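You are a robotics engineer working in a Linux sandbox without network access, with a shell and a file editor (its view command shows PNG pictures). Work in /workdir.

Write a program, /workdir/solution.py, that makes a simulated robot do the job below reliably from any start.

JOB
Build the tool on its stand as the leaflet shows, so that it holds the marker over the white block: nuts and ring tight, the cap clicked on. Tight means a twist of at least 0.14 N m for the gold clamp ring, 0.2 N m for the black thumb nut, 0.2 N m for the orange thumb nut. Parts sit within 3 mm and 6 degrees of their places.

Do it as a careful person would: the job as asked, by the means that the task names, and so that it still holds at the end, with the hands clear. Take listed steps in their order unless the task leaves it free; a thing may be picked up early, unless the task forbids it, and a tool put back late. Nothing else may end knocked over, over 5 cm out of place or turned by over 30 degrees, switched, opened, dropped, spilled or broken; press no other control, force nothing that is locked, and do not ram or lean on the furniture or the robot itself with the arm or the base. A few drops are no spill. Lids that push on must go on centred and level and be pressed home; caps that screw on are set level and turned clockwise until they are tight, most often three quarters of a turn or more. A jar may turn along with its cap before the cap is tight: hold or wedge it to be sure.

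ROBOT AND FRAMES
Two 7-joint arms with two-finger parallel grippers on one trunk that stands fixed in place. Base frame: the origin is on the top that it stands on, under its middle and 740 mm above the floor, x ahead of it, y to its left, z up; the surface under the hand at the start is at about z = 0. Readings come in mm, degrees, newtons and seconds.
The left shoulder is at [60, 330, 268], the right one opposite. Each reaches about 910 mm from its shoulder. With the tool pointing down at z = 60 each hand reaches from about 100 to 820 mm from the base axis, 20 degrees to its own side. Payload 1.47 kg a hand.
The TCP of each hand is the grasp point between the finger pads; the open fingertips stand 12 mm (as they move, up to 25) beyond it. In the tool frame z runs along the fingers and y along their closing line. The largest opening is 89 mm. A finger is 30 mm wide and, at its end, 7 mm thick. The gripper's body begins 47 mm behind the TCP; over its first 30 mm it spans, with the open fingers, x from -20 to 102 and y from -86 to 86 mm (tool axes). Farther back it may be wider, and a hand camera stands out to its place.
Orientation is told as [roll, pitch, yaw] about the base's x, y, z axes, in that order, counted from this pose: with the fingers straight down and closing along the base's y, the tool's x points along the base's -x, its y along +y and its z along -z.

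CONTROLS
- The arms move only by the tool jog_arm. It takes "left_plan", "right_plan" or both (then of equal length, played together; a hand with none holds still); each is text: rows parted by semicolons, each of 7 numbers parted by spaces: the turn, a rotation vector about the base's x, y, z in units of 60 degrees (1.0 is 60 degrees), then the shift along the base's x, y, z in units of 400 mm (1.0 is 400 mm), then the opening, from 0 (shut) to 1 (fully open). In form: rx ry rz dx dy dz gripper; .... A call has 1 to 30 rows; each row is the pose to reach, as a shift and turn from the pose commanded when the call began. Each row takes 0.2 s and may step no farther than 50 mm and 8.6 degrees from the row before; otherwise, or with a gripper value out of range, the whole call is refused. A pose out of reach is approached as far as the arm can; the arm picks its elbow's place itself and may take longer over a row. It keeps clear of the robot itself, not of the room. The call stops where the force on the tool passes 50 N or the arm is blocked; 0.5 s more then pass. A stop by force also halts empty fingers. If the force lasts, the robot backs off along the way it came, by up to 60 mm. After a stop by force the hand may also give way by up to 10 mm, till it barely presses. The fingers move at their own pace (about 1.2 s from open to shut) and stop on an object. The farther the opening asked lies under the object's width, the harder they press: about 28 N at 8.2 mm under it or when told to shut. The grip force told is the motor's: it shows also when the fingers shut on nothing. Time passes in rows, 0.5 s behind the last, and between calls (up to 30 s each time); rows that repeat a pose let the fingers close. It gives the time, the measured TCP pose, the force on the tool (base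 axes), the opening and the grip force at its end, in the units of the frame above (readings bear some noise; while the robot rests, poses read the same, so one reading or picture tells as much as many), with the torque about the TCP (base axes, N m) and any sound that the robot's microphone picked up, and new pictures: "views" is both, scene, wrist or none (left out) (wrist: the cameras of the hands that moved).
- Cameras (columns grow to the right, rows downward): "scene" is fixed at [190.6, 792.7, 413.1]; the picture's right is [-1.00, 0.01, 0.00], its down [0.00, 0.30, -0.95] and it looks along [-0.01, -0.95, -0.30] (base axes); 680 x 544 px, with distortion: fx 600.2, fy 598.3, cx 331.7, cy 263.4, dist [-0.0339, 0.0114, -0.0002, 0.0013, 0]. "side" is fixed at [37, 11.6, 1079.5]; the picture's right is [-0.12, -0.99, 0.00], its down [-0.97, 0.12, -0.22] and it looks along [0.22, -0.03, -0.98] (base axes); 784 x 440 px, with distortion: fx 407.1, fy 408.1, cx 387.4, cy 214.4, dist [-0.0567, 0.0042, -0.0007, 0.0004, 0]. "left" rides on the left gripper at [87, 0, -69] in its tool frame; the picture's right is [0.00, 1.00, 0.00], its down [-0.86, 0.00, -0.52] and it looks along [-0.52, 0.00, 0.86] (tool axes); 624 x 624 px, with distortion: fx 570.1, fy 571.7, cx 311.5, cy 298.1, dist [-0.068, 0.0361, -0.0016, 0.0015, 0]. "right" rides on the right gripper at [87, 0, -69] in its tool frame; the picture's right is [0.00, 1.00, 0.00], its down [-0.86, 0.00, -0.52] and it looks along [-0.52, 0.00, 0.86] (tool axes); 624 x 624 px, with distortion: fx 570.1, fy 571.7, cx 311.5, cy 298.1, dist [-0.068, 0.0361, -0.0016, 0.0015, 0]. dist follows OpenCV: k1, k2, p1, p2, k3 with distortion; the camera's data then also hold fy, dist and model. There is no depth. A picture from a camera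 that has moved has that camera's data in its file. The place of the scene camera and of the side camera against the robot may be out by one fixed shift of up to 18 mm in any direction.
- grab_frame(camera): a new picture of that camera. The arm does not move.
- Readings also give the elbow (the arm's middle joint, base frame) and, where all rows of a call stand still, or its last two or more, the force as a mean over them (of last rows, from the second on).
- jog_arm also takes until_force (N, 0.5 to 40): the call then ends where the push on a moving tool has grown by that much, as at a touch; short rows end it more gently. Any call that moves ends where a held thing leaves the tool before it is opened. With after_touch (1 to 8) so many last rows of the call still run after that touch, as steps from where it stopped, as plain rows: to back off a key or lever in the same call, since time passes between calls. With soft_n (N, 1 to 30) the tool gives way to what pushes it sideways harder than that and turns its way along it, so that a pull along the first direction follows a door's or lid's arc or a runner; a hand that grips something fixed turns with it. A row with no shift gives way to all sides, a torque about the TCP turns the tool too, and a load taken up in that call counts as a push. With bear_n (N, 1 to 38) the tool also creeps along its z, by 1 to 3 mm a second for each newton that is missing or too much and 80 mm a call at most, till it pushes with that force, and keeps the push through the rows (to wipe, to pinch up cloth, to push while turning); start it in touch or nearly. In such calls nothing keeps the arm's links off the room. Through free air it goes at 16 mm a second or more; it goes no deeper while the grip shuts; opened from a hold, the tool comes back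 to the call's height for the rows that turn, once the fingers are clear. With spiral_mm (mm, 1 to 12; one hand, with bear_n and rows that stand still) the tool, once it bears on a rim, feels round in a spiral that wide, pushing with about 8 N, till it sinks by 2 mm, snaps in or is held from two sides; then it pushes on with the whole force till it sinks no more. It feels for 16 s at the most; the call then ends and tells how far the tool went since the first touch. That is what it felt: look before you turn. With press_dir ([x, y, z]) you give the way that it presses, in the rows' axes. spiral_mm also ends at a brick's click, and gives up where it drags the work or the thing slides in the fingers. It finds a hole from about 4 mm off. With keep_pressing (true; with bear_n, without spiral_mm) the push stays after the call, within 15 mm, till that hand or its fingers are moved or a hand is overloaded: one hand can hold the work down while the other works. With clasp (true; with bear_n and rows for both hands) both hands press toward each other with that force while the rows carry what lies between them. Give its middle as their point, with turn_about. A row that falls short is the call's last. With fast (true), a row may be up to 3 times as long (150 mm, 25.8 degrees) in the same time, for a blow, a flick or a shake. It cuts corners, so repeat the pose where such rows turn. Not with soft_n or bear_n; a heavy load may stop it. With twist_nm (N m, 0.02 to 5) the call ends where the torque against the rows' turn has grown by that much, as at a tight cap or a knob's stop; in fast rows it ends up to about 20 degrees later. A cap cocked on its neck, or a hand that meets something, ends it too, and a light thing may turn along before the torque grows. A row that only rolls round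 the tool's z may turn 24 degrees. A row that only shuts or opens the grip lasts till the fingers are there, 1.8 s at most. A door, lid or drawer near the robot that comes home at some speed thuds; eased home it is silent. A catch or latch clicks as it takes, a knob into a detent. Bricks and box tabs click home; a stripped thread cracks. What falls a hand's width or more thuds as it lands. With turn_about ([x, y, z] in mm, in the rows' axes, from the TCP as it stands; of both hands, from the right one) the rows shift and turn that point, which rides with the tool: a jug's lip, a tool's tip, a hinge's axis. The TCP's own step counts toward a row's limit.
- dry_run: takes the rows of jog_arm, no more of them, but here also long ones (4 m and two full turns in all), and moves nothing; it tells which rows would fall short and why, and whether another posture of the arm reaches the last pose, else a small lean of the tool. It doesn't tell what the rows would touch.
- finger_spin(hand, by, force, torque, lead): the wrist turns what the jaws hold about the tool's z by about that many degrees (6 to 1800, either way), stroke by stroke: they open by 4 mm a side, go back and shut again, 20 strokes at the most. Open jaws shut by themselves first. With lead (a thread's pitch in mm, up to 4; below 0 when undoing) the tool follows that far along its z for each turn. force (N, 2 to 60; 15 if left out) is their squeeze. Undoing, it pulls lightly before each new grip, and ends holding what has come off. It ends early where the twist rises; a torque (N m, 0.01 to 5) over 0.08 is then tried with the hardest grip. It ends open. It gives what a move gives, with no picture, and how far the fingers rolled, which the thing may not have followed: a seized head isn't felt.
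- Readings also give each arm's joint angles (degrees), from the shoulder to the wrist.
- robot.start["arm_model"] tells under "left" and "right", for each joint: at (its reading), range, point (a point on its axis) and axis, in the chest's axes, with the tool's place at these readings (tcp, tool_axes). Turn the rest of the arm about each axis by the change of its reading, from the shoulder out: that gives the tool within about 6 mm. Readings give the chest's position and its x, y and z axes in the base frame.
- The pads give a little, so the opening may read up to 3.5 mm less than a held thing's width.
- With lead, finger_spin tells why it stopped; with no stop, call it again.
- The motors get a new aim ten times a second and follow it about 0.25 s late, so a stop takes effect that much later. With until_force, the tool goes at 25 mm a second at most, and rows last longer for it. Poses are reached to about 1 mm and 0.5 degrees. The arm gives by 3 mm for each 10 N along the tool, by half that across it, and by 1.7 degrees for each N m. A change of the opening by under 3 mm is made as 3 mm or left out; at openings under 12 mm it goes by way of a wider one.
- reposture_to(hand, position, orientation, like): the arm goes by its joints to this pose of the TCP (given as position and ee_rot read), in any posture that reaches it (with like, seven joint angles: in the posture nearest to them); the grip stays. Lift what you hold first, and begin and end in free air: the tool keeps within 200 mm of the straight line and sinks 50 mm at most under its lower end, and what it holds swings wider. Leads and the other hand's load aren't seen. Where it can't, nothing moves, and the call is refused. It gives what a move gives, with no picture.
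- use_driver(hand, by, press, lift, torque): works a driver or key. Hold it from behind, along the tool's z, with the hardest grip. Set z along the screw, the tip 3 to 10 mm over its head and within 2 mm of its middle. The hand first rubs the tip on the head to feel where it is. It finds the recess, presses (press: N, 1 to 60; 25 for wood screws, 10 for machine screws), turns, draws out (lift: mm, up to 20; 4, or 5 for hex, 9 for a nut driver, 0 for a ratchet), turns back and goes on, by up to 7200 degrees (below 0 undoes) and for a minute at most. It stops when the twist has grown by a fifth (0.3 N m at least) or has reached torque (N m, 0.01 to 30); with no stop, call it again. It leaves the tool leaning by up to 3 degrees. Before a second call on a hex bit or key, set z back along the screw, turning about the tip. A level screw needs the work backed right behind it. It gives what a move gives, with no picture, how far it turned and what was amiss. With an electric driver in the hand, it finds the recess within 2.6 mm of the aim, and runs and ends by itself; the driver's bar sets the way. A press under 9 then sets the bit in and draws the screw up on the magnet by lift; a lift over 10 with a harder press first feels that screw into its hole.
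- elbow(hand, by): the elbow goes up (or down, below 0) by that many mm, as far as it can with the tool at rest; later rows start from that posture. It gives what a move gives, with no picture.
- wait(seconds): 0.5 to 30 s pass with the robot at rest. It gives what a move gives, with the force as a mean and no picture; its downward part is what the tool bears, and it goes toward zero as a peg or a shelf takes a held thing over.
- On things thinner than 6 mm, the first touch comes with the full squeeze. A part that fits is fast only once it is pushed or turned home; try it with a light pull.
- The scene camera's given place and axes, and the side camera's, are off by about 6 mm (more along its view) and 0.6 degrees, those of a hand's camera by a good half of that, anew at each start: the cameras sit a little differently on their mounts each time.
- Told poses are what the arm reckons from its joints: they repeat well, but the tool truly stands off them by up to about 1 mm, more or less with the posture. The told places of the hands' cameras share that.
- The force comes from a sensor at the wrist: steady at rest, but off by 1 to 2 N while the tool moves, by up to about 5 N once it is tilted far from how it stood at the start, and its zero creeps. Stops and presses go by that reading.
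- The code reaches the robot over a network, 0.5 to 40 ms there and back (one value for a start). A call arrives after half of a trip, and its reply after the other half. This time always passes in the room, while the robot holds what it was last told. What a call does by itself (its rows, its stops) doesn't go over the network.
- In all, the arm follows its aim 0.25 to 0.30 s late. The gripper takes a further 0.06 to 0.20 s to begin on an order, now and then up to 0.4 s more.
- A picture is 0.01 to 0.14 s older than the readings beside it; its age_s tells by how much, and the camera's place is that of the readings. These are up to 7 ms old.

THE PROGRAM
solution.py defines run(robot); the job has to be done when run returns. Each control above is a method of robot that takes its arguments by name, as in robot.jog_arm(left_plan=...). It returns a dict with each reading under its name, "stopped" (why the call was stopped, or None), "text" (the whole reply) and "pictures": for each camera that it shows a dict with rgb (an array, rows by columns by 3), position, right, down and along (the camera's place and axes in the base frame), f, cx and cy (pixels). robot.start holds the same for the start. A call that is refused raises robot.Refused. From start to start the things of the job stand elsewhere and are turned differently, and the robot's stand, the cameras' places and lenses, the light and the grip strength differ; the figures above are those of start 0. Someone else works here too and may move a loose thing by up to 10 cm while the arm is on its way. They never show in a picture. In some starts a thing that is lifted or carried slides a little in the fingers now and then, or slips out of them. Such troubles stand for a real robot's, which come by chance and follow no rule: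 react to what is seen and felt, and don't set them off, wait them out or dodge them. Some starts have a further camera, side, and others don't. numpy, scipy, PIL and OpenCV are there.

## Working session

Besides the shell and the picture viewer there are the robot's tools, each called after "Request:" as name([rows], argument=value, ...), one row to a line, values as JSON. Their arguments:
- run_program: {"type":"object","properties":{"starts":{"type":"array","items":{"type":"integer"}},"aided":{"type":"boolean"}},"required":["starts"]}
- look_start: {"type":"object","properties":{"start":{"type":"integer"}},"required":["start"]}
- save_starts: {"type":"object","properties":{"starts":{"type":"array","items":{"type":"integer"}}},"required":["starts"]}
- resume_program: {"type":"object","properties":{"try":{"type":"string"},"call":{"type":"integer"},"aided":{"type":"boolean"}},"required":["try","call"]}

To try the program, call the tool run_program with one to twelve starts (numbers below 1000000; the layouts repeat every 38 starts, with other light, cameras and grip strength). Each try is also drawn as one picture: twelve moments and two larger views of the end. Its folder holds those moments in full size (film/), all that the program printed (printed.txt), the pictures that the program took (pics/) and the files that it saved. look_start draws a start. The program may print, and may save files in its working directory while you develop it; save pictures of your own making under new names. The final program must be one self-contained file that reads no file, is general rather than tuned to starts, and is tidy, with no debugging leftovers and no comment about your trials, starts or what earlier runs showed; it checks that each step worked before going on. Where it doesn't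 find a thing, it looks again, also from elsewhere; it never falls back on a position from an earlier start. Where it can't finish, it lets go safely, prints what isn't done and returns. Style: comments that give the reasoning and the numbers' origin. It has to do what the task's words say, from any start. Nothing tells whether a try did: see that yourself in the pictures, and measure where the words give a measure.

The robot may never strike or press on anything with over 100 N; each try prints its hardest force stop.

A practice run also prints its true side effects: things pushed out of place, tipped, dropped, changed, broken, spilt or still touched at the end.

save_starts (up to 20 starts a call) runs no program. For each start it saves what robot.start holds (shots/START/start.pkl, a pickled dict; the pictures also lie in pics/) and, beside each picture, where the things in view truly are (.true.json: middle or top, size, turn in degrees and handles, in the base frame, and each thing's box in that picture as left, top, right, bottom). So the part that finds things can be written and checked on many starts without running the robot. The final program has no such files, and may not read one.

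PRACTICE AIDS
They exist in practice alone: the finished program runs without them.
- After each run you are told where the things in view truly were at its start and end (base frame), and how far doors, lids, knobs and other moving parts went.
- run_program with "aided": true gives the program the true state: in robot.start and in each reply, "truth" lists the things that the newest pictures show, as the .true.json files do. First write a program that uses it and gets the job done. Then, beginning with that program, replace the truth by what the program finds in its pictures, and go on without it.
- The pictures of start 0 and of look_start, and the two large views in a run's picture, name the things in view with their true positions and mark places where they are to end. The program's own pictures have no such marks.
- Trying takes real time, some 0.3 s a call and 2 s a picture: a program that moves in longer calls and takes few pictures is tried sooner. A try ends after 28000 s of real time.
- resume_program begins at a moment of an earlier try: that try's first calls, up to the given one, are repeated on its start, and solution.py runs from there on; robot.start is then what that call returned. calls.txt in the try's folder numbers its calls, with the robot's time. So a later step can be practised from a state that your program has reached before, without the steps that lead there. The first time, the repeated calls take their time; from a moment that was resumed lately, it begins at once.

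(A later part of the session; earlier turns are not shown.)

```bash
cd /workdir && cat src/c_vision.py src/c_wander.py
```

```text
# ---------------------------------------------------------------- pictures

# The hand camera's told place in the tool frame; its columns are right, down and along.
CAMERA = np.array([[0, -0.85514, -0.5184, 87], [1, 0, 0, 0], [0, -0.5184, 0.85514, -69], [0, 0, 0, 1.0]])


class View:
    """A hand camera's picture. hand.mount corrects the camera's told place."""

    def __init__(self, picture, hand, opening):
        self.hand, self.opening = hand, opening
        self.rgb = np.asarray(picture["rgb"])
        self.told = np.eye(4)
        self.told[:3, :3] = Rotation.from_matrix(
            np.c_[picture["right"], picture["down"], picture["along"]]).as_matrix()
        self.told[:3, 3] = picture["position"]
        self.tool = self.told @ inverse(CAMERA)
        self.focal = np.array([picture["f"], picture.get("fy", picture["f"])])
        self.centre = np.array([picture["cx"], picture["cy"]])
        self.dist = np.array(picture.get("dist", np.zeros(5)))
        self.size = np.array(self.rgb.shape[1::-1])

    @property
    def camera(self):
        return self.told @ self.hand.mount

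    @property
    def eye(self):
        return self.camera[:3, 3]

    def project(self, points):
        """Pixels and depths of base-frame points; what is behind or far aside lands off the picture."""
        local = carry(inverse(self.camera), points)
        depth = local[..., 2]
        x, y = (np.clip(local[..., k] / np.maximum(depth, 1), -0.9, 0.9) for k in (0, 1))
        k1, k2, p1, p2 = self.dist[:4]
        r2 = x * x + y * y
        radial = 1 + k1 * r2 + k2 * r2 * r2
        bent = np.stack([x * radial + 2 * p1 * x * y + p2 * (r2 + 2 * x * x),
                         y * radial + p1 * (r2 + 2 * y * y) + 2 * p2 * x * y], -1)
        return np.where(depth[..., None] > 10, bent * self.focal + self.centre, -500), depth

    def inside(self, pixels, border=6):
        return ((pixels > border) & (pixels < self.size - 1 - border)).all(-1)

    def fingers(self):
        """The fingers as solids in the tool frame, a little oversize."""
        grow = np.array([[-1.0, -0.7, -1.0], [1.0, 0.7, 1.0]])
        return [faces_of(list(itertools.product(*(box + grow).T))) for box in hand_boxes(self.opening)[:6]]

    def behind_fingers(self, points):
        to_tool = inverse(self.tool)
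        return blocked(self.fingers, carry(to_tool, points), carry(to_tool, self.eye), 0)

    def open_mask(self):
        """1 where the picture shows the room, 0 on the fingers and just beside them."""
        mask = np.ones(self.rgb.shape[:2], np.uint8)
        for box in hand_boxes(self.opening)[:6]:
            corners = carry(self.tool, list(itertools.product(*box.T)))
            cv2.fillConvexPoly(mask, cv2.convexHull(self.project(corners)[0].astype(np.int32)), 0)
        return cv2.erode(mask, np.ones((25, 25), np.uint8))

    def smooth(self):
        return cv2.GaussianBlur(self.rgb.astype(np.float32), (0, 0), 0.8)

    def slopes(self):
        """Colour steps per pixel across and down, in units of the picture's own grain."""
        slopes = [cv2.Sobel(self.smooth, cv2.CV_32F, dx, 1 - dx) / 8 for dx in (1, 0)]
        grain = max(float(np.median(norm(slopes[0][::3, ::3]))), 0.7)
        return [s / grain for s in slopes]

    def field(self):
        """The sharp edges; dividing by a blurred copy takes the soft shadows out."""
        return edge_field(100 * (self.smooth + 20) / (cv2.GaussianBlur(self.smooth, (0, 0), 3) + 20), 0.3)

    def gold_field(self, gap):
        """The outline of yellow things, with gaps of so many pixels filled: a spring is ragged and full of glints."""
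        red, green, blue = (self.smooth + 8).transpose(2, 0, 1)
        disc = cv2.getStructuringElement(cv2.MORPH_ELLIPSE, (int(gap) | 1,) * 2)
        gold = cv2.morphologyEx(np.minimum(red, 1.2 * green) / blue, cv2.MORPH_CLOSE, disc)
        return edge_field(np.dstack([100 * gold] * 2), 0.3)

    def table_colour(self):
        """The table is the large bluish area."""
        pixels = self.smooth[::6, ::6].reshape(-1, 3)
        blueness = (pixels[:, 2] - pixels[:, 0]) / (pixels.sum(1) + 60)
        return np.median(pixels[blueness >= np.percentile(blueness, 70)], 0)

    def colours(self, points):
        """The colours at those of the points that are in the picture."""
        pixels = self.project(points)[0]
        column, row = pixels[self.inside(pixels, 1)].round().astype(int).T
        return self.smooth[row, column]

    def edge_offsets(self, pixels, normals, reach):
        """For each pixel, how far along its normal the likeliest edge lies, and how clear it is (0 to 1)."""
        steps = np.arange(-reach - 0.5, reach + 0.75, 0.5)
        along = np.c_[-normals[:, 1], normals[:, 0]]
        rise = sideways = 0
        for aside in (-1.5, 0, 1.5):
            grid = (pixels[:, None] + steps[:, None] * normals[:, None] + aside * along[:, None]).astype(np.float32)
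            dx, dy = (cv2.remap(s, grid, None, cv2.INTER_CUBIC) / 3 for s in self.slopes)
            rise = rise + dx * normals[:, None, :1] + dy * normals[:, None, 1:]
            sideways = sideways + dx * along[:, None, :1] + dy * along[:, None, 1:]
        rise, sideways = norm(rise), norm(sideways)
        inner = rise[:, 1:-1]
        peaks = (inner >= rise[:, :-2]) & (inner > rise[:, 2:]) & (sideways[:, 1:-1] < 0.5 * inner + 0.7)
        merit = peaks * np.sqrt(inner) * np.exp(-0.75 * (steps[1:-1] / reach) ** 2)
        row, best = np.arange(len(pixels)), merit.argmax(1)
        before, peak, after = (rise[row, best + k] for k in range(3))
        found = merit[row, best] > 0
        offset = steps[best + 1] + 0.25 * (before - after) / np.minimum(before - 2 * peak + after, -1e-6)
        return np.where(found, offset, 0), found * np.clip((peak - 1.3) / 3, 0, 1)


class Sight:
    """The edges of a shape that a view can show, when the shape stands about at the pose T.

    others are (shape, pose) pairs that may stand in the way.
    """

    def __init__(self, view, shape, T, others=()):
        self.view = view
        points = shape.outline(carry(inverse(T), view.eye))
        world = carry(T, points)
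        pixels, depth = view.project(world)
        free = ~blocked(shape.solids, points, carry(inverse(T), view.eye))
        keep = free & view.inside(pixels)
        if shape is not OPEN_FINGERS:
            keep[keep] = ~view.behind_fingers(world[keep])
        for other, there in others:
            back = inverse(there)
            keep[keep] = ~blocked(other.solids, carry(back, world[keep]), carry(back, view.eye), -0.7)
        # An edge counts by its length in the picture, up to 2.5 pixels for each point.
        step = norm(view.project(world + 0.1 * shape.edges[:, 3:6] @ T[:3, :3].T)[0] - pixels) * 10
        keep &= step > 0.25 * view.focal[0] / np.maximum(depth, 1)
        self.points, self.tangents = points[keep], shape.edges[keep, 3:6]
        self.weight = (shape.edges[:, 7] * np.minimum(step * shape.gap / 2.5, 1))[keep]
        self.share = shape.edges[keep, 7].sum() / max(shape.edges[free, 7].sum(), 1e-9)

    def measure(self, T, reach):
        world = carry(T, self.points)
        pixels, depth = self.view.project(world)
        tangent = self.view.project(world + 0.1 * self.tangents @ T[:3, :3].T)[0] - pixels
        normals = np.c_[-tangent[:, 1], tangent[:, 0]] / np.maximum(norm(tangent), 1e-9)[:, None]
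        return (world, pixels, depth, normals) + self.view.edge_offsets(pixels, normals, reach)

    def equations(self, T, centre, reach):
        """Normal equations for the twist about the centre that lays the edges on the picture's."""
        if len(self.points) < 6:
            return np.zeros((6, 6)), np.zeros(6)
        world, pixels, depth, normals, offset, clear = self.measure(T, reach)
        view = self.view
        scaled = normals * view.focal
        push = np.c_[scaled, -(normals * (pixels - view.centre)).sum(1)] / depth[:, None] @ view.camera[:3, :3].T
        jacobian = np.c_[push, np.cross(world - centre, push)]
        weight = self.weight * clear / (1 + (offset / (0.4 * reach)) ** 2) ** 2
        return jacobian.T @ (jacobian * weight[:, None]), jacobian.T @ (weight * offset)

    def backing(self, T, reach=2):
        """The weight of those edges that the picture bears out."""
        if len(self.points) < 6:
            return 0.0
        offset, clear = self.measure(T, reach)[4:]
        return float(self.weight @ (np.minimum(2 * clear, 1) * (np.abs(offset) < 0.6 * reach)))

    def support(self, T):
        return self.backing(T) / (self.weight.sum() + 1e-9)


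ON_TABLE = (20, 20, 0.01, 0.005, 0.005, 20)      # how far a standing thing's pose is free: mm, then degrees


def fit(view, shape, T, free=ON_TABLE, reaches=(6, 4, 3, 2, 2), others=(), axes=None, riders=()):
    """Lay the shape on the edges in the view. Returns its pose and the edges' support (0 to 1).

    free is the spread expected about T, in the base's axes or in the given ones. The search
    along each edge's normal narrows by the reaches (pixels). riders are (shape, pose) pairs
    that move with the shape.
    """
    centre = carry(T, shape.middle)
    frame = np.kron(np.eye(2), np.eye(3) if axes is None else axes[:3, :3])
    prior = frame @ np.diag(np.r_[free[:3], np.radians(free[3:])] ** -2.0) @ frame.T
    group, moved, sights = [(shape, T), *riders], np.zeros(6), []
    for turn, reach in enumerate(reaches):
        if turn % 2 == 0:
            sights = [Sight(view, *member, [*others, *group[:k], *group[k + 1:]]) for k, member in enumerate(group)]
        for _ in range(2):
            A, b = prior.copy(), -prior @ moved
            for sight, (_, at) in zip(sights, group):
                more_A, more_b = sight.equations(at, centre + moved[:3], reach)
                A, b = A + more_A, b + more_b
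            step = np.linalg.solve(A, b)
            group = [(member, twisted(at, step, centre + moved[:3])) for member, at in group]
            moved += step
    supports = [sight.support(at) for sight, (_, at) in zip(sights, group)]
    return group[0][1], float(np.average(supports, weights=[sight.weight.sum() + 1e-9 for sight in sights]))


def edge_field(image, blur):
    """Edge directions as complex numbers of twice their angle: length 1 on a clear edge, 0 on none."""
    image = cv2.GaussianBlur(np.sqrt(image + 8), (0, 0), 0.7)
    dx, dy = cv2.Sobel(image, cv2.CV_32F, 1, 0), cv2.Sobel(image, cv2.CV_32F, 0, 1)
    real, imaginary = (dx * dx - dy * dy).sum(2), 2 * (dx * dy).sum(2)
    power = np.hypot(real, imaginary)
    # Only the crest of an edge counts, so that a strong edge is no wider than a faint one.
    scale = 1 / (cv2.dilate(power, np.ones((3, 3), np.uint8)) + max(12 * np.median(power[power > 0]), 1.5))
    return cv2.GaussianBlur(real * scale, (0, 0), blur) + 1j * cv2.GaussianBlur(imaginary * scale, (0, 0), blur)


# For the search, each kind's top face: its height, the grid's pitch, and the turns to try.
TOP_FACES = {"stand": (12, 3.0, np.arange(-111, -68, 1.5)), "rack": (20, 2.5, np.arange(-150, -29, 2.5)),
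             "easel": (3, 3.0, np.arange(-12, 13, 1.5)), "spool": (70, 4.0, [0]),
             "mount": (24.3, 1.5, [0]), "block": (35, 2.0, np.arange(0, 180, 6)),
             "post": (75, 1.0, np.arange(0, 90, 9)), "body": (13.8, 2.0, np.arange(0, 180, 4)),
             "black nut": (14.5, 1.0, [0]), "orange nut": (14.5, 1.0, [0]), "ring": (15, 1.0, [0]),
             "carriage": (29.7, 1.5, np.arange(0, 360, 7.5)), "plate": (11.9, 1.5, np.arange(0, 90, 6))}
# The turns that look alike to that search; the whole model then tells them apart.
LOOK_ALIKE = {"mount": range(0, 180, 20), "block": (0, 180), "body": (0, 180), "plate": (0, 90, 180, 270)}


def top_face(kind):
    """The level edges of the top face, about their own middle; and that middle."""
    edges = SHAPES[kind].edges
    slack = 6 if kind == "block" else 1
    edges = edges[(np.abs(edges[:, 2] - TOP_FACES[kind][0]) < slack) & (np.abs(edges[:, 5]) < 0.5)]
    if kind == "mount":
        edges = edges[norm(edges[:, :2]) > 20]
    middle = (edges[:, :2].min(0) + edges[:, :2].max(0)) / 2
    return edges[:, :2] - middle, np.arctan2(edges[:, 4], edges[:, 3]), middle


def candidates(view, kind, around, radius, count):
    """The likeliest poses of a standing thing: its top face is slid over a plan of the picture."""
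    height, pitch, yaws = TOP_FACES[kind]
    points, angles, middle = top_face(kind)
    size = fft.next_fast_len(int(2 * (radius + norm(points).max() + norm(middle)) / pitch))
    axis = (np.arange(size) - size // 2) * pitch
    x, y = np.meshgrid(around[0] + axis, around[1] + axis)
    pixels, depth = view.project(np.stack([x, y, np.full_like(x, height)], -1))
    pixels = pixels.astype(np.float32)
    valid = cv2.remap(view.open_mask, pixels, None, cv2.INTER_NEAREST) * (depth < 750)
    if valid.sum() < 50:
        return []
    coarse = pitch * view.focal[0] / np.median(depth[valid > 0])
    source = cv2.GaussianBlur(view.smooth, (0, 0), 0.35 * coarse) if coarse > 1.3 else view.smooth
    plan = cv2.remap(source, pixels, None, cv2.INTER_LINEAR, borderMode=cv2.BORDER_REPLICATE)
    field = edge_field(plan * valid[..., None].astype(np.float32), 0.9)
    spectrum = fft.fft2((field * cv2.erode(valid, np.ones((9, 9), np.uint8))).astype(np.complex64))
    best, best_yaw = np.full((size, size), -1, np.float32), np.zeros((size, size))
    for yaw in yaws:
        column, row = (points @ pose(yaw=yaw)[:2, :2].T / pitch).round().astype(int).T
        stamp = np.zeros((size, size), np.complex64)
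        np.add.at(stamp, (row, column), -np.exp(2j * (angles + np.radians(yaw))) / len(points))
        score = fft.ifft2(spectrum * fft.fft2(stamp).conj()).real
        best_yaw[score > best] = yaw
        best = np.maximum(best, score)
    apart = 2 * int(9 / pitch) + 1
    peak = (best == cv2.dilate(best, np.ones((apart, apart), np.uint8))) & (best > 0.13)
    rows, columns = np.nonzero(peak & (np.hypot(x - around[0], y - around[1]) < radius + norm(middle)))
    order = np.argsort(-best[rows, columns])[:count]
    return [[pose(x[r, c], y[r, c], 0, best_yaw[r, c] + alike) @ pose(*-middle) for alike in LOOK_ALIKE.get(kind, (0,))]
            for r, c in zip(rows[order], columns[order])]


def patch(x0, x1, y0, y1, z):
    return np.array([(x, y, z) for x in np.linspace(x0, x1, 5) for y in np.linspace(y0, y1, 5)])


# Spots on each kind that show its own colour from above.
SWATCHES = {"stand": patch(-30, 60, -25, 45, 12), "rack": patch(-105, 60, 15, 25, 20), "mount": hoop(19, 24.3),
            "easel": patch(3, 5, -200, 200, 10), "spool": hoop(70, 70),
            "block": patch(-25, 10, -15, 15, 38), "post": hoop(5.3, 75), "body": patch(-75, -40, -12, 12, 13.8),
            "black nut": hoop(8, 15), "orange nut": hoop(8, 15), "ring": hoop(9.6, 15),
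            "carriage": patch(-33, -18, -7, 7, 29.7), "plate": patch(-3, 18, -8, 8, 11.9)}


def right_colour(view, kind, T):
    """Whether the thing's colour fits its kind. Shares of red, green and blue bear any light."""
    colours = view.colours(carry(T, SWATCHES[kind]))
    if len(colours) < 5:
        return False
    red, green, blue = colour = np.median(colours, 0) + 3
    light = colour.sum() / view.table_colour.sum()
    warm = np.log(red / blue) - np.log(view.table_colour[0] / view.table_colour[2])
    if kind == "orange nut":
        return red > 1.55 * green and red > 2 * blue
    if kind == "ring":
        return green > 1.5 * blue and 0.95 * green < red < 1.55 * green
    if kind == "plate":
        return green > 1.35 * red and green > blue
    if kind == "rack":
        return red > 1.1 * green > 1.2 * blue
    grey = colour.max() < 1.45 * colour.min() and warm > 0.08
    return grey and (light < 0.75 if kind in ("black nut", "mount", "spool") else light > 0.45)


def striped_end(view, T):
    """How much redder the block is near its +x end than near the other."""
    def redness(sign):
        colours = view.colours(carry(T, [(sign * x, y, 39) for x in np.arange(16, 29) for y in (-8, 0, 8)]))
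        return np.mean(colours[:, 0] / (colours[:, 1] + 5)) if len(colours) else 1.0
    return redness(1) - redness(-1)


def ends_on_table(view, T):
    """Whether paper gives way to table at each lower corner of the easel that is in view, and one is."""
    def blueness(x, y, z):
        points = carry(T, [(x, y, z)])
        colours = view.colours(points[~view.behind_fingers(points)]) + 3
        return np.log(colours[0, 2] / colours[0, 0] * view.table_colour[0] / view.table_colour[2]) if len(colours) else None
    corners = [(blueness(5, 200 * side, 12), blueness(12, 232 * side, 0)) for side in (-1, 1)]
    return (any(None not in corner for corner in corners)
            and all((paper is None or paper < -0.1) and (table is None or table > -0.12) for paper, table in corners))


def search(view, kind, around, radius, count=4, others=()):
    """The standing things of one kind in a view, best first, as (support, pose)."""
    shape, found = SHAPES[kind], []
    for turns in candidates(view, kind, around, radius, count):
        if not any(right_colour(view, kind, T) for T in turns):
            continue
        if kind == "block":
            turns = [max(turns, key=lambda T: striped_end(view, T))]
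        if kind == "easel":     # only its lower edge was matched, and that slides along itself
            slides = [turns[0] @ pose(y=y) for y in range(-240, 241, 8)]
            turns = sorted((T for T in slides if ends_on_table(view, T)),
                           key=lambda T: -Sight(view, shape, T).backing(T, 5))[:2]
            if not turns:
                continue
        # The search is good to about 3 mm, which is more pixels in a near picture.
        reach = int(np.clip(3 * view.focal[0] / norm(turns[0][:3, 3] - view.eye), 4, 10))
        tries = [fit(view, shape, T, reaches=(reach, 3), others=others) for T in turns]
        T, support = fit(view, shape, max(tries, key=lambda t: t[1])[0], reaches=(3, 2, 2), others=others)
        if kind == "block" and striped_end(view, T) < 0.08:
            continue
        if right_colour(view, kind, T):
            found.append((support * min(1.0, 0.4 + Sight(view, shape, T).share), T))
    return sorted(found, key=lambda f: -f[0])



# ---------------------------------------------------------------- things in any pose

class Clues:
    """The edges in a view that the known things don't account for."""

    def __init__(self, view, known, kind, near):
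        self.view, self.blurs = view, {}
        self.mask = view.open_mask.copy()
        for thing in known:
            # A part may lie on the stand or the rack, so their tops are left open.
            flat = thing.kind in ("stand", "rack")
            for skin in thing.shape.skins[flat:]:
                self.cover(carry(thing.pose, skin))
            if flat:
                pixels, depth = view.project(carry(thing.pose, thing.shape.rows[:, :3]))
                for pixel, far in zip(pixels[depth > 40], depth[depth > 40]):
                    cv2.circle(self.mask, pixel.astype(int), int(2.8 * view.focal[0] / far) + 1, 0, -1)
        self.field = (view.gold_field(4.5 * self.scale(near)) if kind == "spring" else view.field) * self.mask

    def cover(self, points):
        pixels, depth = self.view.project(points)
        if (depth > 40).sum() > 2:
            outline = cv2.convexHull(pixels[depth > 40].astype(np.int32))
            cv2.fillConvexPoly(self.mask, outline, 0)
            cv2.polylines(self.mask, [outline], True, 0, 9)

    def scale(self, point):
        """Pixels to the millimetre at a point."""
        return self.view.focal[0] / max(self.view.project(point)[1], 40)

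    def blurred(self, pixels):
        """The field spread by so many pixels, as two channels; a clear edge keeps the length 1."""
        key = round(max(pixels, 1) * 2) / 2
        if key not in self.blurs:
            field = cv2.GaussianBlur(np.dstack([self.field.real, self.field.imag]), (0, 0), key) * (0.5 + key)
            self.blurs[key] = (field / np.maximum(norm(field), 1)[..., None]).astype(np.float32)
        return self.blurs[key]

    def strangeness(self, points):
        """How much unexplained edge there is within 5 mm or so of each point; nan where the view doesn't show it."""
        pixels, depth = self.view.project(points)
        spread = 5 * self.view.focal[0] / np.median(depth.clip(100))
        density, free = (cv2.GaussianBlur(image.astype(np.float32), (0, 0), spread) for image in (np.abs(self.field), self.mask))
        column, row = pixels.clip(0, self.view.size - 1).astype(int).T
        return np.where(self.view.inside(pixels) & (free[row, column] > 0.3), (density / (free + 0.1))[row, column], np.nan)

    def drawing(self, shape, T):
        """The shape's edges that face this view at the pose T: points (own frame), doubled directions, and shares."""
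        eye = carry(inverse(T), self.view.eye)
        points = shape.outline(eye)
        keep = ~blocked(shape.solids, points, eye)
        world = carry(T, points[keep])
        step = self.view.project(world + shape.edges[keep, 3:6] @ T[:3, :3].T)[0] - self.view.project(world)[0]
        weight = shape.edges[keep, 7] * norm(step) + 1e-9
        return points[keep], -np.exp(2j * np.arctan2(step[:, 1], step[:, 0])) * weight / weight.sum()

    def agreement(self, drawing, poses, blur):
        """How well the picture bears a drawing out (0 to 1) at each of some nearly equal poses."""
        points, strokes = drawing
        world = points @ poses[:, :3, :3].swapaxes(1, 2) + poses[:, None, :3, 3]
        field = cv2.remap(self.blurred(blur * self.scale(world[0, 0])), self.view.project(world)[0].astype(np.float32),
                          None, cv2.INTER_LINEAR)
        return field[..., 0] @ strokes.real + field[..., 1] @ strokes.imag


LONG = ("post", "rod", "spring", "marker", "cap")
DISCS = ("black nut", "orange nut", "ring", "mount")
EITHER_END = ("post", "rod", "spring")


def attitudes(kind, step):
    """The ways in which a fallen thing may be turned, about a step (degrees) apart.

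    Long and round things may point anywhere; the broad ones land on their base, or lean on an edge.
    """
    if kind not in LONG + DISCS:
        leans = [pose()] + [pose(yaw=way, pitch=12) @ pose(yaw=-way) for way in range(0, 360, 90)]
        return [lean @ pose(yaw=yaw) for lean in leans for yaw in np.arange(0, 360, step)]
    found = []
    for tilt in np.linspace(0, 180, 2 * round(90 / step) + 1):
        if tilt < 90.1 or kind not in EITHER_END:
            count = 6 if kind in ("post", "mount") and tilt < 1 else max(round(360 * np.sin(np.radians(tilt)) / step), 1)
            found += [pose(yaw=yaw, pitch=tilt) for yaw in np.linspace(0, 360 if tilt else {"post": 90, "mount": 180}.get(kind, 0), count, endpoint=False)]
    return found


def rough_poses(clues, kind, centre, count):
    """The likeliest poses near a point. For each attitude the drawing is slid over each view, and
    the scores are added up over a grid in space."""
    shape = SHAPES[kind]
    cell = max(1.0, shape.radius / 25)
    reach = int(min(shape.radius + 15, 55) / cell)
    size = fft.next_fast_len(2 * (reach + int(shape.radius / cell) + 2))
    across, up = np.arange(-reach, reach + 1) * cell, np.arange(max(centre[2] - 35, 2), centre[2] + 35, cell)
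    grid = np.stack(np.meshgrid(centre[0] + across, centre[1] + across, up), -1).reshape(-1, 3)
    plans = []
    for clue in clues:
        middle, pitch = clue.view.project(centre)[0], cell * clue.scale(centre)
        axis = (np.arange(size) - size // 2) * pitch
        field = cv2.remap(clue.blurred(0.9 * pitch), (np.dstack(np.meshgrid(axis, axis)) + middle).astype(np.float32), None, cv2.INTER_LINEAR)
        column, row = ((clue.view.project(grid)[0] - middle) / pitch + size // 2).round().clip(0, size - 1).astype(int).T
        plans.append((clue, middle, pitch, fft.fft2(field[..., 0] + 1j * field[..., 1]), row * size + column))
    found = []
    for R in attitudes(kind, np.degrees(3.2 * cell / shape.radius)):
        T, total = shifted(R, *(centre - carry(R, shape.middle))), 0
        for clue, middle, pitch, spectrum, index in plans:
            points, strokes = clue.drawing(shape, T)
            column, row = ((clue.view.project(carry(T, points))[0] - middle) / pitch).round().astype(int).T
            stamp = np.zeros((size, size), np.complex64)
            np.add.at(stamp, (row % size, column % size), strokes)
            total = total + fft.ifft2(spectrum * fft.fft2(stamp).conj()).real.ravel()[index]
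        total[grid[:, 2] < centre[2] - carry(T, shape.skin)[:, 2].min() - 2 * cell] = -1     # sunk into the table
        found.append((total.max(), shifted(T, *(grid[total.argmax()] - centre))))
    kept = []
    for _, T in sorted(found, key=lambda f: -f[0]):
        if all(norm(turn_between(T, other)) > 20 or norm(carry(T, shape.middle) - carry(other, shape.middle)) > 8 for other in kept):
            kept.append(T)
        if len(kept) == count:
            break
    return kept


def polish(clues, shape, T, blurs=(2, 1.4, 1, 0.7, 0.7), spread=1.0):
    """Climb to the pose that the views bear out best, by trials of shrinking size. Returns its score and the pose."""
    trials = np.random.default_rng(0)
    for blur in blurs:
        drawings = [clue.drawing(shape, T) for clue in clues]
        for size in (1.0, 0.5, 0.25):
            twists = trials.normal(size=(120, 6)) * (trials.random((120, 6)) < 0.6) * size * blur * spread
            twists[0] = 0
            steps = np.tile(np.eye(4), (120, 1, 1))
            steps[:, :3, :3] = Rotation.from_rotvec(twists[:, 3:] / shape.radius).as_matrix()
            steps[:, :3, 3] = shape.middle - steps[:, :3, :3] @ shape.middle + twists[:, :3]
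            scores = np.mean([clue.agreement(drawing, T @ steps, blur) for clue, drawing in zip(clues, drawings)], 0)
            T = T @ steps[scores.argmax()]
    return float(scores.max()), T


def best_pose(clues, kind, centre):
    """The pose near a point that fits a thing of this kind best, with its score."""
    return max((polish(clues, SHAPES[kind], T) for T in rough_poses(clues, kind, centre, 8)), key=lambda f: f[0])
```

```bash
cd /workdir && cat src/d_arm.py src/e_hand.py src/f_survey.py
```

```text
# ---------------------------------------------------------------- arm kinematics

def turning(axis, angles):
    """Rotation matrices about one axis, for an array of angles in radians."""
    K = np.cross(np.eye(3), axis)
    angles = np.asarray(angles)[..., None, None]
    return np.eye(3) + np.sin(angles) * K + (1 - np.cos(angles)) * (K @ K)


def apply(matrices, vectors):
    return (matrices @ vectors[..., None])[..., 0]


def turn_onto(axis, p, q):
    """The angle about the axis that turns p toward q."""
    return np.arctan2((np.cross(axis, p) * q).sum(-1), (p * q).sum(-1) - (p @ axis) * (q @ axis))


def turns_giving(axis, p, q, product):
    """The two angles about the axis at which p, once turned, has this dot product with q (nan if none)."""
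    size = norm(np.cross(axis, p)) * norm(np.cross(axis, q))
    cosine = (product - (p @ axis) * (q @ axis)) / np.maximum(size, 1e-9)
    spread = np.arccos(np.where(np.abs(cosine) <= 1.001, np.clip(cosine, -1, 1), np.nan))
    return turn_onto(axis, p, q) + np.multiply.outer((-1, 1), spread)


class Arm:
    """One arm's joints, as robot.start["arm_model"] tells them."""

    def __init__(self, model, chest):
        self.at, self.limits = np.array(model["at"]), np.array(model["range"])
        self.axes = np.array(model["axis"]) @ chest[:3, :3].T
        self.axes /= norm(self.axes)[:, None]
        self.points = carry(chest, model["point"])
        home = np.eye(4)
        home[:3, :3] = Rotation.from_matrix(np.transpose(model["tool_axes"])).as_matrix()
        home[:3, 3] = model["tcp"]
        self.home = chest @ home
        self.shoulder, upper, elbow, wrist, _, flange = self.points[1:]
        knuckle = flange - 97 * self.home[:3, 2]
        # Balls round the links: the joint that each rides behind, its middle and its radius.
        housing = self.shoulder + 65 * self.axes[1] * self.axes[0, 2]
        balls = ([(1, p, 55) for p in (housing, housing + 0.3 * (upper - self.shoulder))]
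                 + [(2, p, 58) for p in np.linspace(self.shoulder, upper, 5)[1:]] + [(3, elbow, 75)]
                 + [(3, p, r) for p, r in zip(np.linspace(elbow, wrist, 7)[1:], (85, 75, 62, 55, 55, 58))]
                 + [(5, knuckle, 52), (5, flange, 45)])
        self.ball_joint, self.ball_middle, self.ball_radius = (np.array(column) for column in zip(*balls))

    def links(self, joints):
        """How each link has moved from the model's own posture, for an array of postures."""
        angles = np.radians(joints - self.at)
        moves, total = [], np.eye(4)
        for k in range(7):
            step = np.zeros(angles.shape[:-1] + (4, 4))
            step[..., :3, :3] = turning(self.axes[k], angles[..., k])
            step[..., :3, 3] = self.points[k] - step[..., :3, :3] @ self.points[k]
            step[..., 3, 3] = 1
            total = total @ step
            moves.append(total)
        return np.stack(moves, -3)

    def tool(self, joints):
        return self.links(joints)[..., 6, :, :] @ self.home

    def balls(self, joints):
        moves = self.links(joints)[..., self.ball_joint, :, :]
        return apply(moves[..., :3, :3], self.ball_middle) + moves[..., :3, 3]

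    def postures(self, T):
        """All postures that reach a tool pose, 2 degrees inside the limits.

        Joint 7 is stepped through, beginning where the arm lies in one upright
        plane. For each step the others follow in closed form, as the axes of
        joints 1 to 3 meet in the shoulder and those of 5 and 6 in the wrist.
        """
        a, shoulder, elbow, wrist = self.axes, self.shoulder, self.points[3], self.points[4]
        G = T @ inverse(self.home)
        outward = G[:3, :3].T @ ((T[:3, 3] - shoulder) * (1, 1, 0))
        t7 = np.pi / 2 - turn_onto(a[6], a[5], outward) + np.radians(np.arange(0, 360, 6.0))
        back = turning(a[6], -t7)
        R = G[:3, :3] @ back
        span = carry(G, back @ (wrist - self.points[6]) + self.points[6]) - shoulder
        forearm, upper = wrist - elbow, shoulder - elbow
        t4 = turns_giving(a[3], forearm, upper, (forearm @ forearm + upper @ upper - norm(span) ** 2) / 2)
        span4, span6 = forearm - turning(a[3], -t4) @ upper, apply(R.swapaxes(-1, -2), span)
        t6 = turns_giving(a[5], span6, a[4], span4 @ a[4])
        t5 = turn_onto(a[4], apply(turning(a[5], t6), span6), span4)
        R3 = R @ (turning(a[3], t4) @ turning(a[4], t5) @ turning(a[5], t6)).swapaxes(-1, -2)
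        t2 = turns_giving(a[1], a[2], a[0], R3 @ a[2] @ a[0])
        t1 = turn_onto(a[0], turning(a[1], t2) @ a[2], R3 @ a[2])
        rest = (turning(a[0], t1) @ turning(a[1], t2)).swapaxes(-1, -2) @ R3
        t3 = turn_onto(a[2], a[3], rest @ a[3])
        joints = np.degrees(np.stack(np.broadcast_arrays(t1, t2, t3, t4, t5, t6, t7), -1)).reshape(-1, 7) + self.at
        middle = self.limits.mean(1)
        joints = wrap(joints[~np.isnan(joints).any(1)] - middle) + middle
        return joints[self.slack(joints).min(1) > 2]

    def slack(self, joints):
        return np.minimum(joints - self.limits[:, 0], self.limits[:, 1] - joints)

    def strain(self, joints):
        """Near 0 for an easy posture: elbow up, arm in one plane, no joint near its end."""
        near_end = np.maximum(1 - self.slack(joints) / (20, 20, 20, 14, 20, 20, 25), 0) ** 2
        stretched = np.maximum(1 - (joints[..., 3] - 20) / 25, 0) ** 2     # the arm is straight at about 23 degrees
        return 4 * near_end.sum(-1) + 3 * stretched + ((joints[..., [2, 4]] / 50) ** 2).sum(-1)

# ---------------------------------------------------------------- clearance and moves

class Thing:
    """A part or a piece of furniture, at the pose where it was last seen."""

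    def __init__(self, kind, T):
        self.kind, self.shape, self.pose = kind, SHAPES[kind], T
        self.placed = False


def ball_skin(count=160):
    z = np.linspace(-1, 1, count)
    angle = np.arange(count) * np.pi * (3 - np.sqrt(5))
    return np.c_[np.sqrt(1 - z * z) * np.cos(angle), np.sqrt(1 - z * z) * np.sin(angle), z]


def box_corners(boxes):
    return np.concatenate([list(itertools.product(*box.T)) for box in boxes])


def box_gap(boxes, T, points):
    """How near the points come to boxes that are given in the frame T (up to 60 mm)."""
    local = carry(inverse(T), points)
    local = local[((local > boxes.min((0, 1)) - 60) & (local < boxes.max((0, 1)) + 60)).all(1)]
    outside = np.maximum(boxes[:, None, 0] - local, local - boxes[:, None, 1]).clip(0)
    return float(np.sqrt((outside * outside).sum(-1).min(initial=3600)))


def swept(boxes, travel):
    """The room that the boxes take when the tool comes in along its z."""
    return boxes - np.array([(0, 0, travel), (0, 0, 0)])


class Surroundings:
    """All that one arm must keep clear of, as points: the things, and the other arm.

    A plan for later moves leaves that arm out, as it will have made way by then.
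    """

    def __init__(self, hand, skip=(), later=False):
        self.hand, other = hand, hand.other
        clouds = [carry(t.pose, t.shape.skin) for t in hand.cell.things if t is not hand.load and t not in skip]
        if not later:
            clouds += [middle + r * ball_skin() for middle, r in zip(other.arm.balls(other.joints), other.arm.ball_radius)]
            clouds.append(carry(other.pose, box_corners(hand_boxes(other.width))))
        self.points = np.concatenate(clouds)
        self.tree = cKDTree(self.points, balanced_tree=False)

    def gap(self, boxes, T):
        return box_gap(boxes, T, self.points)

    def arm_gap(self, joints):
        """The room round the links from the elbow on; the upper arm only sweeps over its own column."""
        arm = self.hand.arm
        balls = arm.balls(joints)[..., 5:, :]
        distance = np.minimum(self.tree.query(balls, distance_upper_bound=150)[0], balls[..., 2])
        return (distance - arm.ball_radius[5:]).min(-1)

    def tool_gap(self, T, opening):
        """The room round the gripper and its load, the table included."""
        return min(self.hand.lowest_point(T, opening), *(self.gap(*solid) for solid in self.hand.bulk(T, opening)))

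    def posture(self, poses):
        """The easiest posture at the first pose from which the arm can pass through the rest, and its cost."""
        arm, later, total = self.hand.arm, None, None
        for T in poses[::-1]:
            joints = arm.postures(T)
            joints = joints[np.argsort(arm.strain(joints))[:30]]
            if not len(joints):
                return np.inf, None
            gap = self.arm_gap(joints)
            cost = (arm.strain(joints) + np.where(gap > 5, (1 - gap / 50).clip(0) * 3, np.inf)) / len(poses)
            if later is not None:
                change = np.abs(joints[:, None] - later)
                cost += (total + (change[..., [0, 2, 4]].max(-1) / 30) ** 2
                         + np.where(change.max(-1) > 110, np.inf, 0)).min(1)
            later, total = joints, cost
        return float(total.min()), later[total.argmin()]


def between(A, B, count):
    """Poses on the straight way from A to B, in count steps."""
    twist = np.r_[B[:3, 3] - A[:3, 3], np.radians(turn_between(A, B))]
    return [twisted(A, twist * k / count, A[:3, 3]) for k in range(1, count + 1)]


OVER_PARTS = 114.0      # the hands cross the bench above the tallest loose part, the body (108 mm)


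class Hand:
    """One arm with its gripper and camera."""

    def __init__(self, cell, side):
        self.cell, self.side = cell, side
        chest = pose(*cell.readings["chest position"])
        chest[:3, :3] = np.transpose(cell.readings["chest axes"])
        self.arm = Arm(cell.readings["arm_model"][side], chest)
        self.mount = np.eye(4)
        self.aim = self.pose            # the pose last commanded, from which rows count
        self.opening = FULL_OPENING     # as last asked; 0 when it grips
        self.load = self.hold = None    # what it holds, and that thing's pose in the tool frame

    def reading(self, name):
        return np.array(self.cell.readings[f"{self.side}_{name}"], float)

    @property
    def other(self):
        return self.cell.hands[self is self.cell.hands[0]]

    @property
    def pose(self):
        return pose(*self.reading("position"), *self.reading("ee_rot")[::-1]) @ DOWN

    @property
    def joints(self):
        return self.reading("joint angles")

    @property
    def width(self):
        return float(self.reading("grip_width"))

    def bulk(self, T, opening):
        """The boxes round the gripper and its load at the tool pose T, each set with its frame."""
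        return [(hand_boxes(opening), T)] + ([(self.load.shape.bounds, T @ self.hold)] if self.load else [])

    def lowest_point(self, T, opening):
        return min(carry(at, box_corners(boxes))[:, 2].min() for boxes, at in self.bulk(T, opening))

    def look(self):
        picture = self.cell.call("grab_frame", camera=self.side)["pictures"][self.side]
        return View(picture, self, self.width)

    def plan(self, rows):
        """jog_arm's text for (pose, opening) rows."""
        numbers = [np.r_[turn_between(self.aim, T) / 60, (T[:3, 3] - self.aim[:3, 3]) / 400, min(opening / FULL_OPENING, 1)]
                   for T, opening in rows]
        return {f"{self.side}_plan": "; ".join(" ".join(f"{n:.6f}" for n in row) for row in numbers)}

    def act(self, control, aim=None, **arguments):
        """Call a control that moves this hand. Friction leaves it up to 0.7 mm off its aim; if it
        is farther off, or was stopped, or finds its own way, the robot has taken a new aim where it is."""
        reply = self.cell.call(control, **arguments)
        kept = (aim is not None and not reply["stopped"] and norm(aim[:3, 3] - self.pose[:3, 3]) < 1.5 + 0.4 * norm(self.reading("force"))
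                and norm(turn_between(aim, self.pose)) < 1.5)
        self.aim = aim if kept else self.pose
        return reply

    def jog(self, rows, **options):
        aim = None if "bear_n" in options else rows[-1][0]
        reply = self.act("jog_arm", aim, views="none", **self.plan(rows), **options)
        self.opening = rows[-1][1]
        return reply["stopped"]

    def rows(self, stops, step):
        """Poses on the straight ways from stop to stop; a row may turn by 8.6 degrees at most."""
        poses = [self.aim]
        for T in stops:
            count = max(norm(T[:3, 3] - poses[-1][:3, 3]) / step, norm(turn_between(poses[-1], T)) / 8)
            poses += between(poses[-1], T, int(np.clip(np.ceil(count), 1, 28)))
        return poses[1:]

    def move(self, T, opening=None, step=40.0):
        """Go straight to T through free air."""
        opening = self.opening if opening is None else opening
        stopped = self.jog([(P, opening) for P in self.rows([T], step) + [T]])
        if stopped or norm(self.pose[:3, 3] - T[:3, 3]) > 5:
            raise Trouble(f"the {self.side} hand did not get through: {stopped or 'out of reach'}")

    def feel(self, stops, force, step=4.0):
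        """Go through the stops until the push has grown by the force. Returns whether it touched."""
        return bool(self.jog([(P, self.opening) for P in self.rows(stops, step)], until_force=force))

    def set_fingers(self, opening):
        self.jog([(self.aim, opening)] * 2)

    def can_follow(self, poses):
        """Whether the robot's own solver gets through these poses from here."""
        reply = self.cell.call("dry_run", **self.plan([(T, self.opening) for T in poses]))
        return not any("short" in key for key in reply)

    def exit(self, T, joints, level, around, opening):
        """A straight way from T up to a level, and a little aside if that gives more room or reach.

        Returns the pose and the posture at its end, or None.
        """
        best, least = (-np.inf, None), min(around.tool_gap(T, opening), 10) - 1
        for aside in np.r_[[(0, 0, 0)], hoop(60, 0, 8), hoop(130, 0, 8), hoop(220, 0, 8)]:
            P = shifted(T, *aside[:2], max(level - T[2, 3], 0))
            if norm(P[:3, 3] - T[:3, 3]) < 3:
                P, posture = T, joints
            else:
                postures = self.arm.postures(P)
                postures = postures[np.abs(postures - joints).max(1) < 60]
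                if not len(postures):
                    continue
                posture = postures[(norm(postures - joints) / 30 + self.arm.strain(postures)).argmin()]
            strained = max(self.arm.strain(posture) - self.arm.strain(joints), 0)
            merit = min(around.tool_gap(P, opening), 25) - norm(aside) / 15 - 4 * strained
            if merit > best[0] and all(around.tool_gap(Q, opening) >= least for Q in between(T, P, 8)):
                best = merit, (P, posture)
            if best[0] > 21:
                break
        return best[1]

    def route(self, T, joints, around, floor, opening):
        """The lowest clear way to T: up, across by the joints, and down. Returns the ends and the postures across."""
        arm = self.arm

        def clear(a, b):
            """A move by the joints may stray a little from the straight joint path, so it gets 20 mm of room."""
            path = np.linspace(a, b, int(np.abs(b - a).max() / 4) + 2)
            if around.arm_gap(path).min() < 5:
                return False
            poses = arm.tool(path)
            least = max(min(20, *(around.tool_gap(poses[k], opening) - 2 for k in (0, -1))), 7)
            return all(around.tool_gap(P, opening) > least for P in poses)

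        lowest = max(min(self.pose[2, 3], T[2, 3]), floor)
        if norm(T[:2, 3] - self.pose[:2, 3]) > 20 or norm(turn_between(self.pose, T)) > 20:
            lowest = max(lowest, *(P[2, 3] - self.lowest_point(P, opening) + OVER_PARTS for P in (self.pose, T)))
        for detour, level in itertools.product((False, True), np.arange(lowest, lowest + 420, 40)):
            ends = self.exit(self.pose, self.joints, level, around, opening), self.exit(T, joints, level, around, opening)
            if None in ends:
                continue
            (up, over), stops = zip(*ends)
            if detour:      # by way of an easy posture, 350 mm out from the shoulder
                toward = np.radians(np.mean([stop[0] + stop[2] for stop in stops]) * arm.axes[0, 2])
                spot = arm.shoulder[:2] + 350 * np.array([np.cos(toward), np.sin(toward)])
                easy = around.posture([tool_pose((*spot, max(level, 380)), np.degrees(toward) + 180)])[1]
                stops = stops[0], easy, stops[1]
            if stops[1] is not None and all(clear(a, b) for a, b in zip(stops, stops[1:])):
                return up, stops, over
        raise Trouble(f"no clear way for the {self.side} hand")

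    def reposture(self, T, joints):
        angles = Rotation.from_matrix((T @ DOWN)[:3, :3]).as_euler("xyz", degrees=True)
        reply = self.act("reposture_to", T, hand=self.side, position=T[:3, 3].tolist(),
                         orientation=angles.tolist(), like=joints.tolist())
        if reply["stopped"]:
            raise Trouble(f"the {self.side} arm was stopped: {reply['stopped']}")

    def travel(self, T, joints=None, floor=0.0, opening=None):
        """Go to a pose in free air, in the given posture or else the easiest, crossing no lower than the floor."""
        around = Surroundings(self)
        if joints is None:
            joints = around.posture([T])[1]
            if joints is None:
                raise Trouble(f"out of the {self.side} hand's reach")
        if opening is not None and opening < self.opening - 1:
            self.set_fingers(opening)
        up, stops, over = self.route(T, joints, around, floor, max(self.width, opening or 0))
        if norm(up[:3, 3] - self.pose[:3, 3]) > 1:
            self.move(up)
        if opening is not None and opening > self.opening + 1:
            self.set_fingers(opening)
        # reposture_to wants the tool near the straight line, so a wide swing goes in legs of 70 degrees.
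        legs = [q for a, b in zip(stops, stops[1:])
                for q in np.linspace(a, b, int(np.abs(b - a)[:6].max() / 70) + 2)[1:]]
        for q in legs[:-1]:
            self.reposture(self.arm.tool(q), q)
        self.reposture(over, legs[-1])
        if over is not T:
            self.move(T)


class Cell:
    """The robot, its latest readings, and what is known of the bench."""

    def __init__(self, robot):
        self.robot, self.readings = robot, robot.start
        self.hands = [Hand(self, side) for side in ("left", "right")]
        self.things = [Thing("trunk", pose())]

    def call(self, control, **arguments):
        try:
            reply = getattr(self.robot, control)(**arguments)
        except self.robot.Refused as why:
            raise Trouble(f"{control} was refused: {why}") from why
        if "left_position" in reply:
            self.readings = reply
        return reply

    def all_of(self, kind):
        return [thing for thing in self.things if thing.kind == kind]

    def solids(self, without=()):
        """The things that may hide others in a picture, as (shape, pose) pairs."""
        return [(t.shape, t.pose) for t in self.things if t not in without and t.kind != "walls"]

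    def make_way(self, hand, floor=0.0):
        """Park the other hand high up, out on its own side."""
        other = hand.other
        side = np.sign(other.arm.shoulder[1])
        if other.pose[2, 3] > 430 and side * other.pose[1, 3] > 480:
            return
        around = Surroundings(other)
        for azimuth in (85, 70, 55, 40):
            spot = other.arm.shoulder[:2] + carry(pose(yaw=side * azimuth), (270, 0, 0))[:2]
            T = tool_pose((*spot, 460), side * (azimuth + 110))
            cost, joints = around.posture([T])
            if cost < 1 and around.tool_gap(T, FULL_OPENING) > 45:
                other.travel(T, joints, floor)
                return
        raise Trouble(f"no room to park the {other.side} hand")

# ---------------------------------------------------------------- finding things

ON_BENCH = {"stand": 1, "easel": 1, "rack": 1, "body": 1, "block": 1, "mount": 1, "carriage": 1, "plate": 1,
            "post": 2, "black nut": 2, "orange nut": 1, "ring": 1}
# Where the other parts stand in the rack: along it, and the height of their lower end.
IN_RACK = (("rod", -95, 4), ("rod", -55, 4), ("spring", -20, 20), ("spring", 15, 20), ("cap", 50, 20), ("marker", 90, 23))


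def overlap(a, b):
    """Whether two things claim the same room, by more than the 4 mm that a far look may be off."""
    apart = norm(carry(a.pose, a.shape.middle) - carry(b.pose, b.shape.middle))
    if not 22 < apart < 450:
        return apart <= 22
    for outer, inner in ((a, b), (b, a)):
        back = inverse(outer.pose) @ inner.pose
        points = carry(back, np.r_[inner.shape.skin[::3], [inner.shape.middle]])
        if any((points @ faces[:, :3].T + faces[:, 3]).max(1).min() < -4 for faces in outer.shape.solids):
            return True
    return False


def in_frame(tool, points):
    """Which points a hand's camera would show well: inside the picture, and not near the fingers."""
    local = carry(inverse(tool @ CAMERA), points)
    x, y = local[:, :2].T / np.maximum(local[:, 2], 1)
    return (np.abs(x) < 0.47 - 0.5 * (y - 0.05).clip(0)) & (y > -0.45) & (y < 0.33)


def calibrate(hand, views):
    """Correct the camera's place on the hand so that all its looks at the stand agree.

    In each look the stand and the open fingers are fitted freely. The fingers
    fix where the camera is; the stand, seen from several sides, how it is turned.
    """
    stand = hand.cell.all_of("stand")[0]
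    others = hand.cell.solids(without=[stand])
    # What is expected: the mount within 2 to 3 mm and 0.3 degrees; the stand flat on the table.
    prior = np.r_[2, 2, 3, np.radians([0.3] * 3), 20, 20, 1.5, np.radians([0.15, 0.15, 5])] ** -2.0
    total, stand_pose = np.zeros(12), stand.pose
    for turn, reaches in enumerate(((16, 10, 6, 4), (40, 24, 16, 10, 6, 3), (16, 10, 6, 3), (4, 2, 2))):
        A, b = np.diag(prior), -prior * total
        for view, shape in itertools.product(views, (stand.shape, OPEN_FINGERS) if turn else (stand.shape,)):
            is_stand = shape is stand.shape
            expected = stand_pose if is_stand else view.tool
            centre = expected[:3, 3]
            T, support = fit(view, shape, expected, (3, 3, 3, 0.3, 0.3, 0.3) if turn else ON_TABLE,
                             reaches[-4:] if is_stand else reaches, others)
            if support < (0.5 if is_stand else 0.75):
                continue
            seen, pull = Sight(view, shape, T, others).equations(T, centre, 2)
            pull += seen @ np.r_[T[:3, 3] - centre, np.radians(turn_between(expected, T))]
            # Each look at the stand has an error of its own: the arm reckons to 0.5 mm, and the
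            # plate's bevelled edge leaves its distance open. The fingers are the same in all looks.
            slip = np.r_[(0.5, 0.5, 2) if is_stand else (0.1, 0.1, 0.1), np.radians([0.15, 0.15, 0.1])]
            loosen = np.linalg.inv(np.eye(6) + seen * slip ** 2) / (1 if is_stand else len(views))
            R, lever = view.camera[:3, :3], np.cross(np.eye(3), centre - view.eye)
            jacobian = np.c_[np.block([[R, -lever @ R], [0 * R, R]]), -np.eye(6) * is_stand]
            A, b = A + jacobian.T @ loosen @ seen @ jacobian, b - jacobian.T @ loosen @ pull
        step = np.linalg.solve(A, b)
        total += step
        hand.mount = hand.mount @ twisted(np.eye(4), step[:6], np.zeros(3))
        stand_pose = twisted(stand_pose, step[6:], stand_pose[:3, 3])


class Survey:
    """Looks over the bench from high up, always from where most of the unseen table shows."""

    HEIGHT = 400.0      # the fingertips stay over 100 mm above the easel, the tallest thing

    def __init__(self, cell):
        self.cell = cell
        self.spots = np.array([(x, y, 10.0) for x in range(-20, 700, 40) for y in range(-960, 961, 40)])
        self.views, self.sightings = [], []

    def on_bench(self, points):
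        """The bench reaches 650 mm to each side of the stand; until that is found, the middle is searched."""
        stands = self.cell.all_of("stand")
        x, y = stands[0].pose[:2, 3] if stands else (100, 0)
        return (np.abs(points[:, 1] - y) < (630 if stands else 400)) & (points[:, 0] < x + 380) & (points[:, 0] > -60)

    def shown(self, tool):
        shown = in_frame(tool, self.spots)
        for thing in self.cell.things:
            if thing.kind in ("trunk", "easel", "spool"):
                back = inverse(thing.pose)
                shown[shown] = ~blocked(thing.shape.solids, carry(back, self.spots[shown]),
                                        carry(back @ tool, CAMERA[:3, 3]), -12)
        return shown

    def next_station(self, hand, looks):
        """The best place for another look by this hand, while its half has table seen fewer times than that."""
        side = np.sign(hand.arm.shoulder[1])
        seen = sum(self.shown(view.tool) * 1 for view in self.views) + np.zeros(len(self.spots))
        wanted = self.on_bench(self.spots) & (side * self.spots[:, 1] > -30) & (seen < looks)
        around = Surroundings(hand)
        stations = [tool_pose((x, side * y, self.HEIGHT), yaw) for x in (260, 350, 440)
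                    for y in range(-60, 560, 100) for yaw in range(0, 360, 30)]
        gains = [(self.shown(T) & wanted).sum() for T in stations]
        for k in np.argsort(gains)[::-1]:
            if gains[k] < 4:
                break
            if around.tool_gap(stations[k], FULL_OPENING) > 45 and around.posture([stations[k]])[0] < 1:
                return stations[k]
        return None

    def study(self, view):
        self.views.append(view)
        ahead = view.eye[:2] + 250 * view.camera[:2, 2] / norm(view.camera[:2, 2])
        self.sightings += [(support, kind, T, view) for kind in TOP_FACES
                           for support, T in search(view, kind, ahead, 330) if support > 0.55]
        self.sort_out()

    def sort_out(self):
        """Keep the best-supported sightings that fit together: no two in one place, none behind the easel."""
        def agreeing(kind, T):
            """The same thing in other views, which are off by up to 12 mm before the cameras are calibrated."""
            best = {}
            for support, other, at, view in self.sightings:
                if other == kind and norm(at[:2, 3] - T[:2, 3]) < 14:
                    best[view] = max(best.get(view, (0,)), (support, *at[:2, 3]))
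            return np.array(list(best.values()))

        ranked = []
        for support, kind, T, view in self.sightings:
            same = agreeing(kind, T)
            middle = np.average(same[:, 1:], 0, weights=same[:, 0] - 0.5)
            ranked.append((support + 0.08 * min(len(same) - 1, 2), kind, shifted(T, *(middle - T[:2, 3])), view))
        order = {"stand": 0, "easel": 1, "spool": 2, "rack": 3}
        ranked.sort(key=lambda r: (order.get(r[1], 4), -r[0]))
        cell = self.cell
        cell.things = cell.all_of("trunk")
        for score, kind, T, view in ranked:
            thing = Thing(kind, T)
            middle = carry(T, [thing.shape.middle])
            stands = cell.all_of("stand")
            if (score < 0.7 or len(cell.all_of(kind)) >= ON_BENCH.get(kind, 2)
                    or not (100 < T[0, 3] < 450 if kind == "stand" else stands and self.on_bench(T[None, :3, 3])[0])
                    or any(overlap(thing, other) for other in cell.things)
                    or any(blocked(e.shape.solids, carry(inverse(e.pose), middle), carry(inverse(e.pose), view.eye), 5)[0]
                           for e in cell.all_of("easel"))):
                continue
            cell.things.append(thing)
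        # Until the stand tells where the walls are, they are taken to be as near as the bench allows.
        stands = cell.all_of("stand")
        cell.things.append(Thing("walls", pose(*(stands[0].pose[:2, 3] if stands else (230, 230)))))
        for rack in cell.all_of("rack"):
            cell.things += [Thing(kind, rack.pose @ pose(x, 0, z)) for kind, x, z in IN_RACK]

    def missing(self):
        return [kind for kind, count in ON_BENCH.items() if len(self.cell.all_of(kind)) < count]

    def sweep(self, looks):
        """Look until all the table has been seen so many times; after the first round, only while something is missing."""
        for hand in self.cell.hands:
            for _ in range(8):
                station = self.next_station(hand, looks) if looks == 1 or self.missing() else None
                if station is None:
                    break
                self.cell.make_way(hand, self.HEIGHT)
                hand.travel(station, floor=self.HEIGHT)
                self.study(hand.look())

    def run(self):
        self.sort_out()
        self.sweep(1)
        if self.cell.all_of("stand"):
            views, self.views, self.sightings = self.views, [], []
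            for hand in self.cell.hands:
                calibrate(hand, [view for view in views if view.hand is hand])
            for view in views:
                self.study(view)
        self.sweep(2)
        self.sweep(3)
        if self.missing():
            raise Trouble("not found: " + ", ".join(self.missing()))
```

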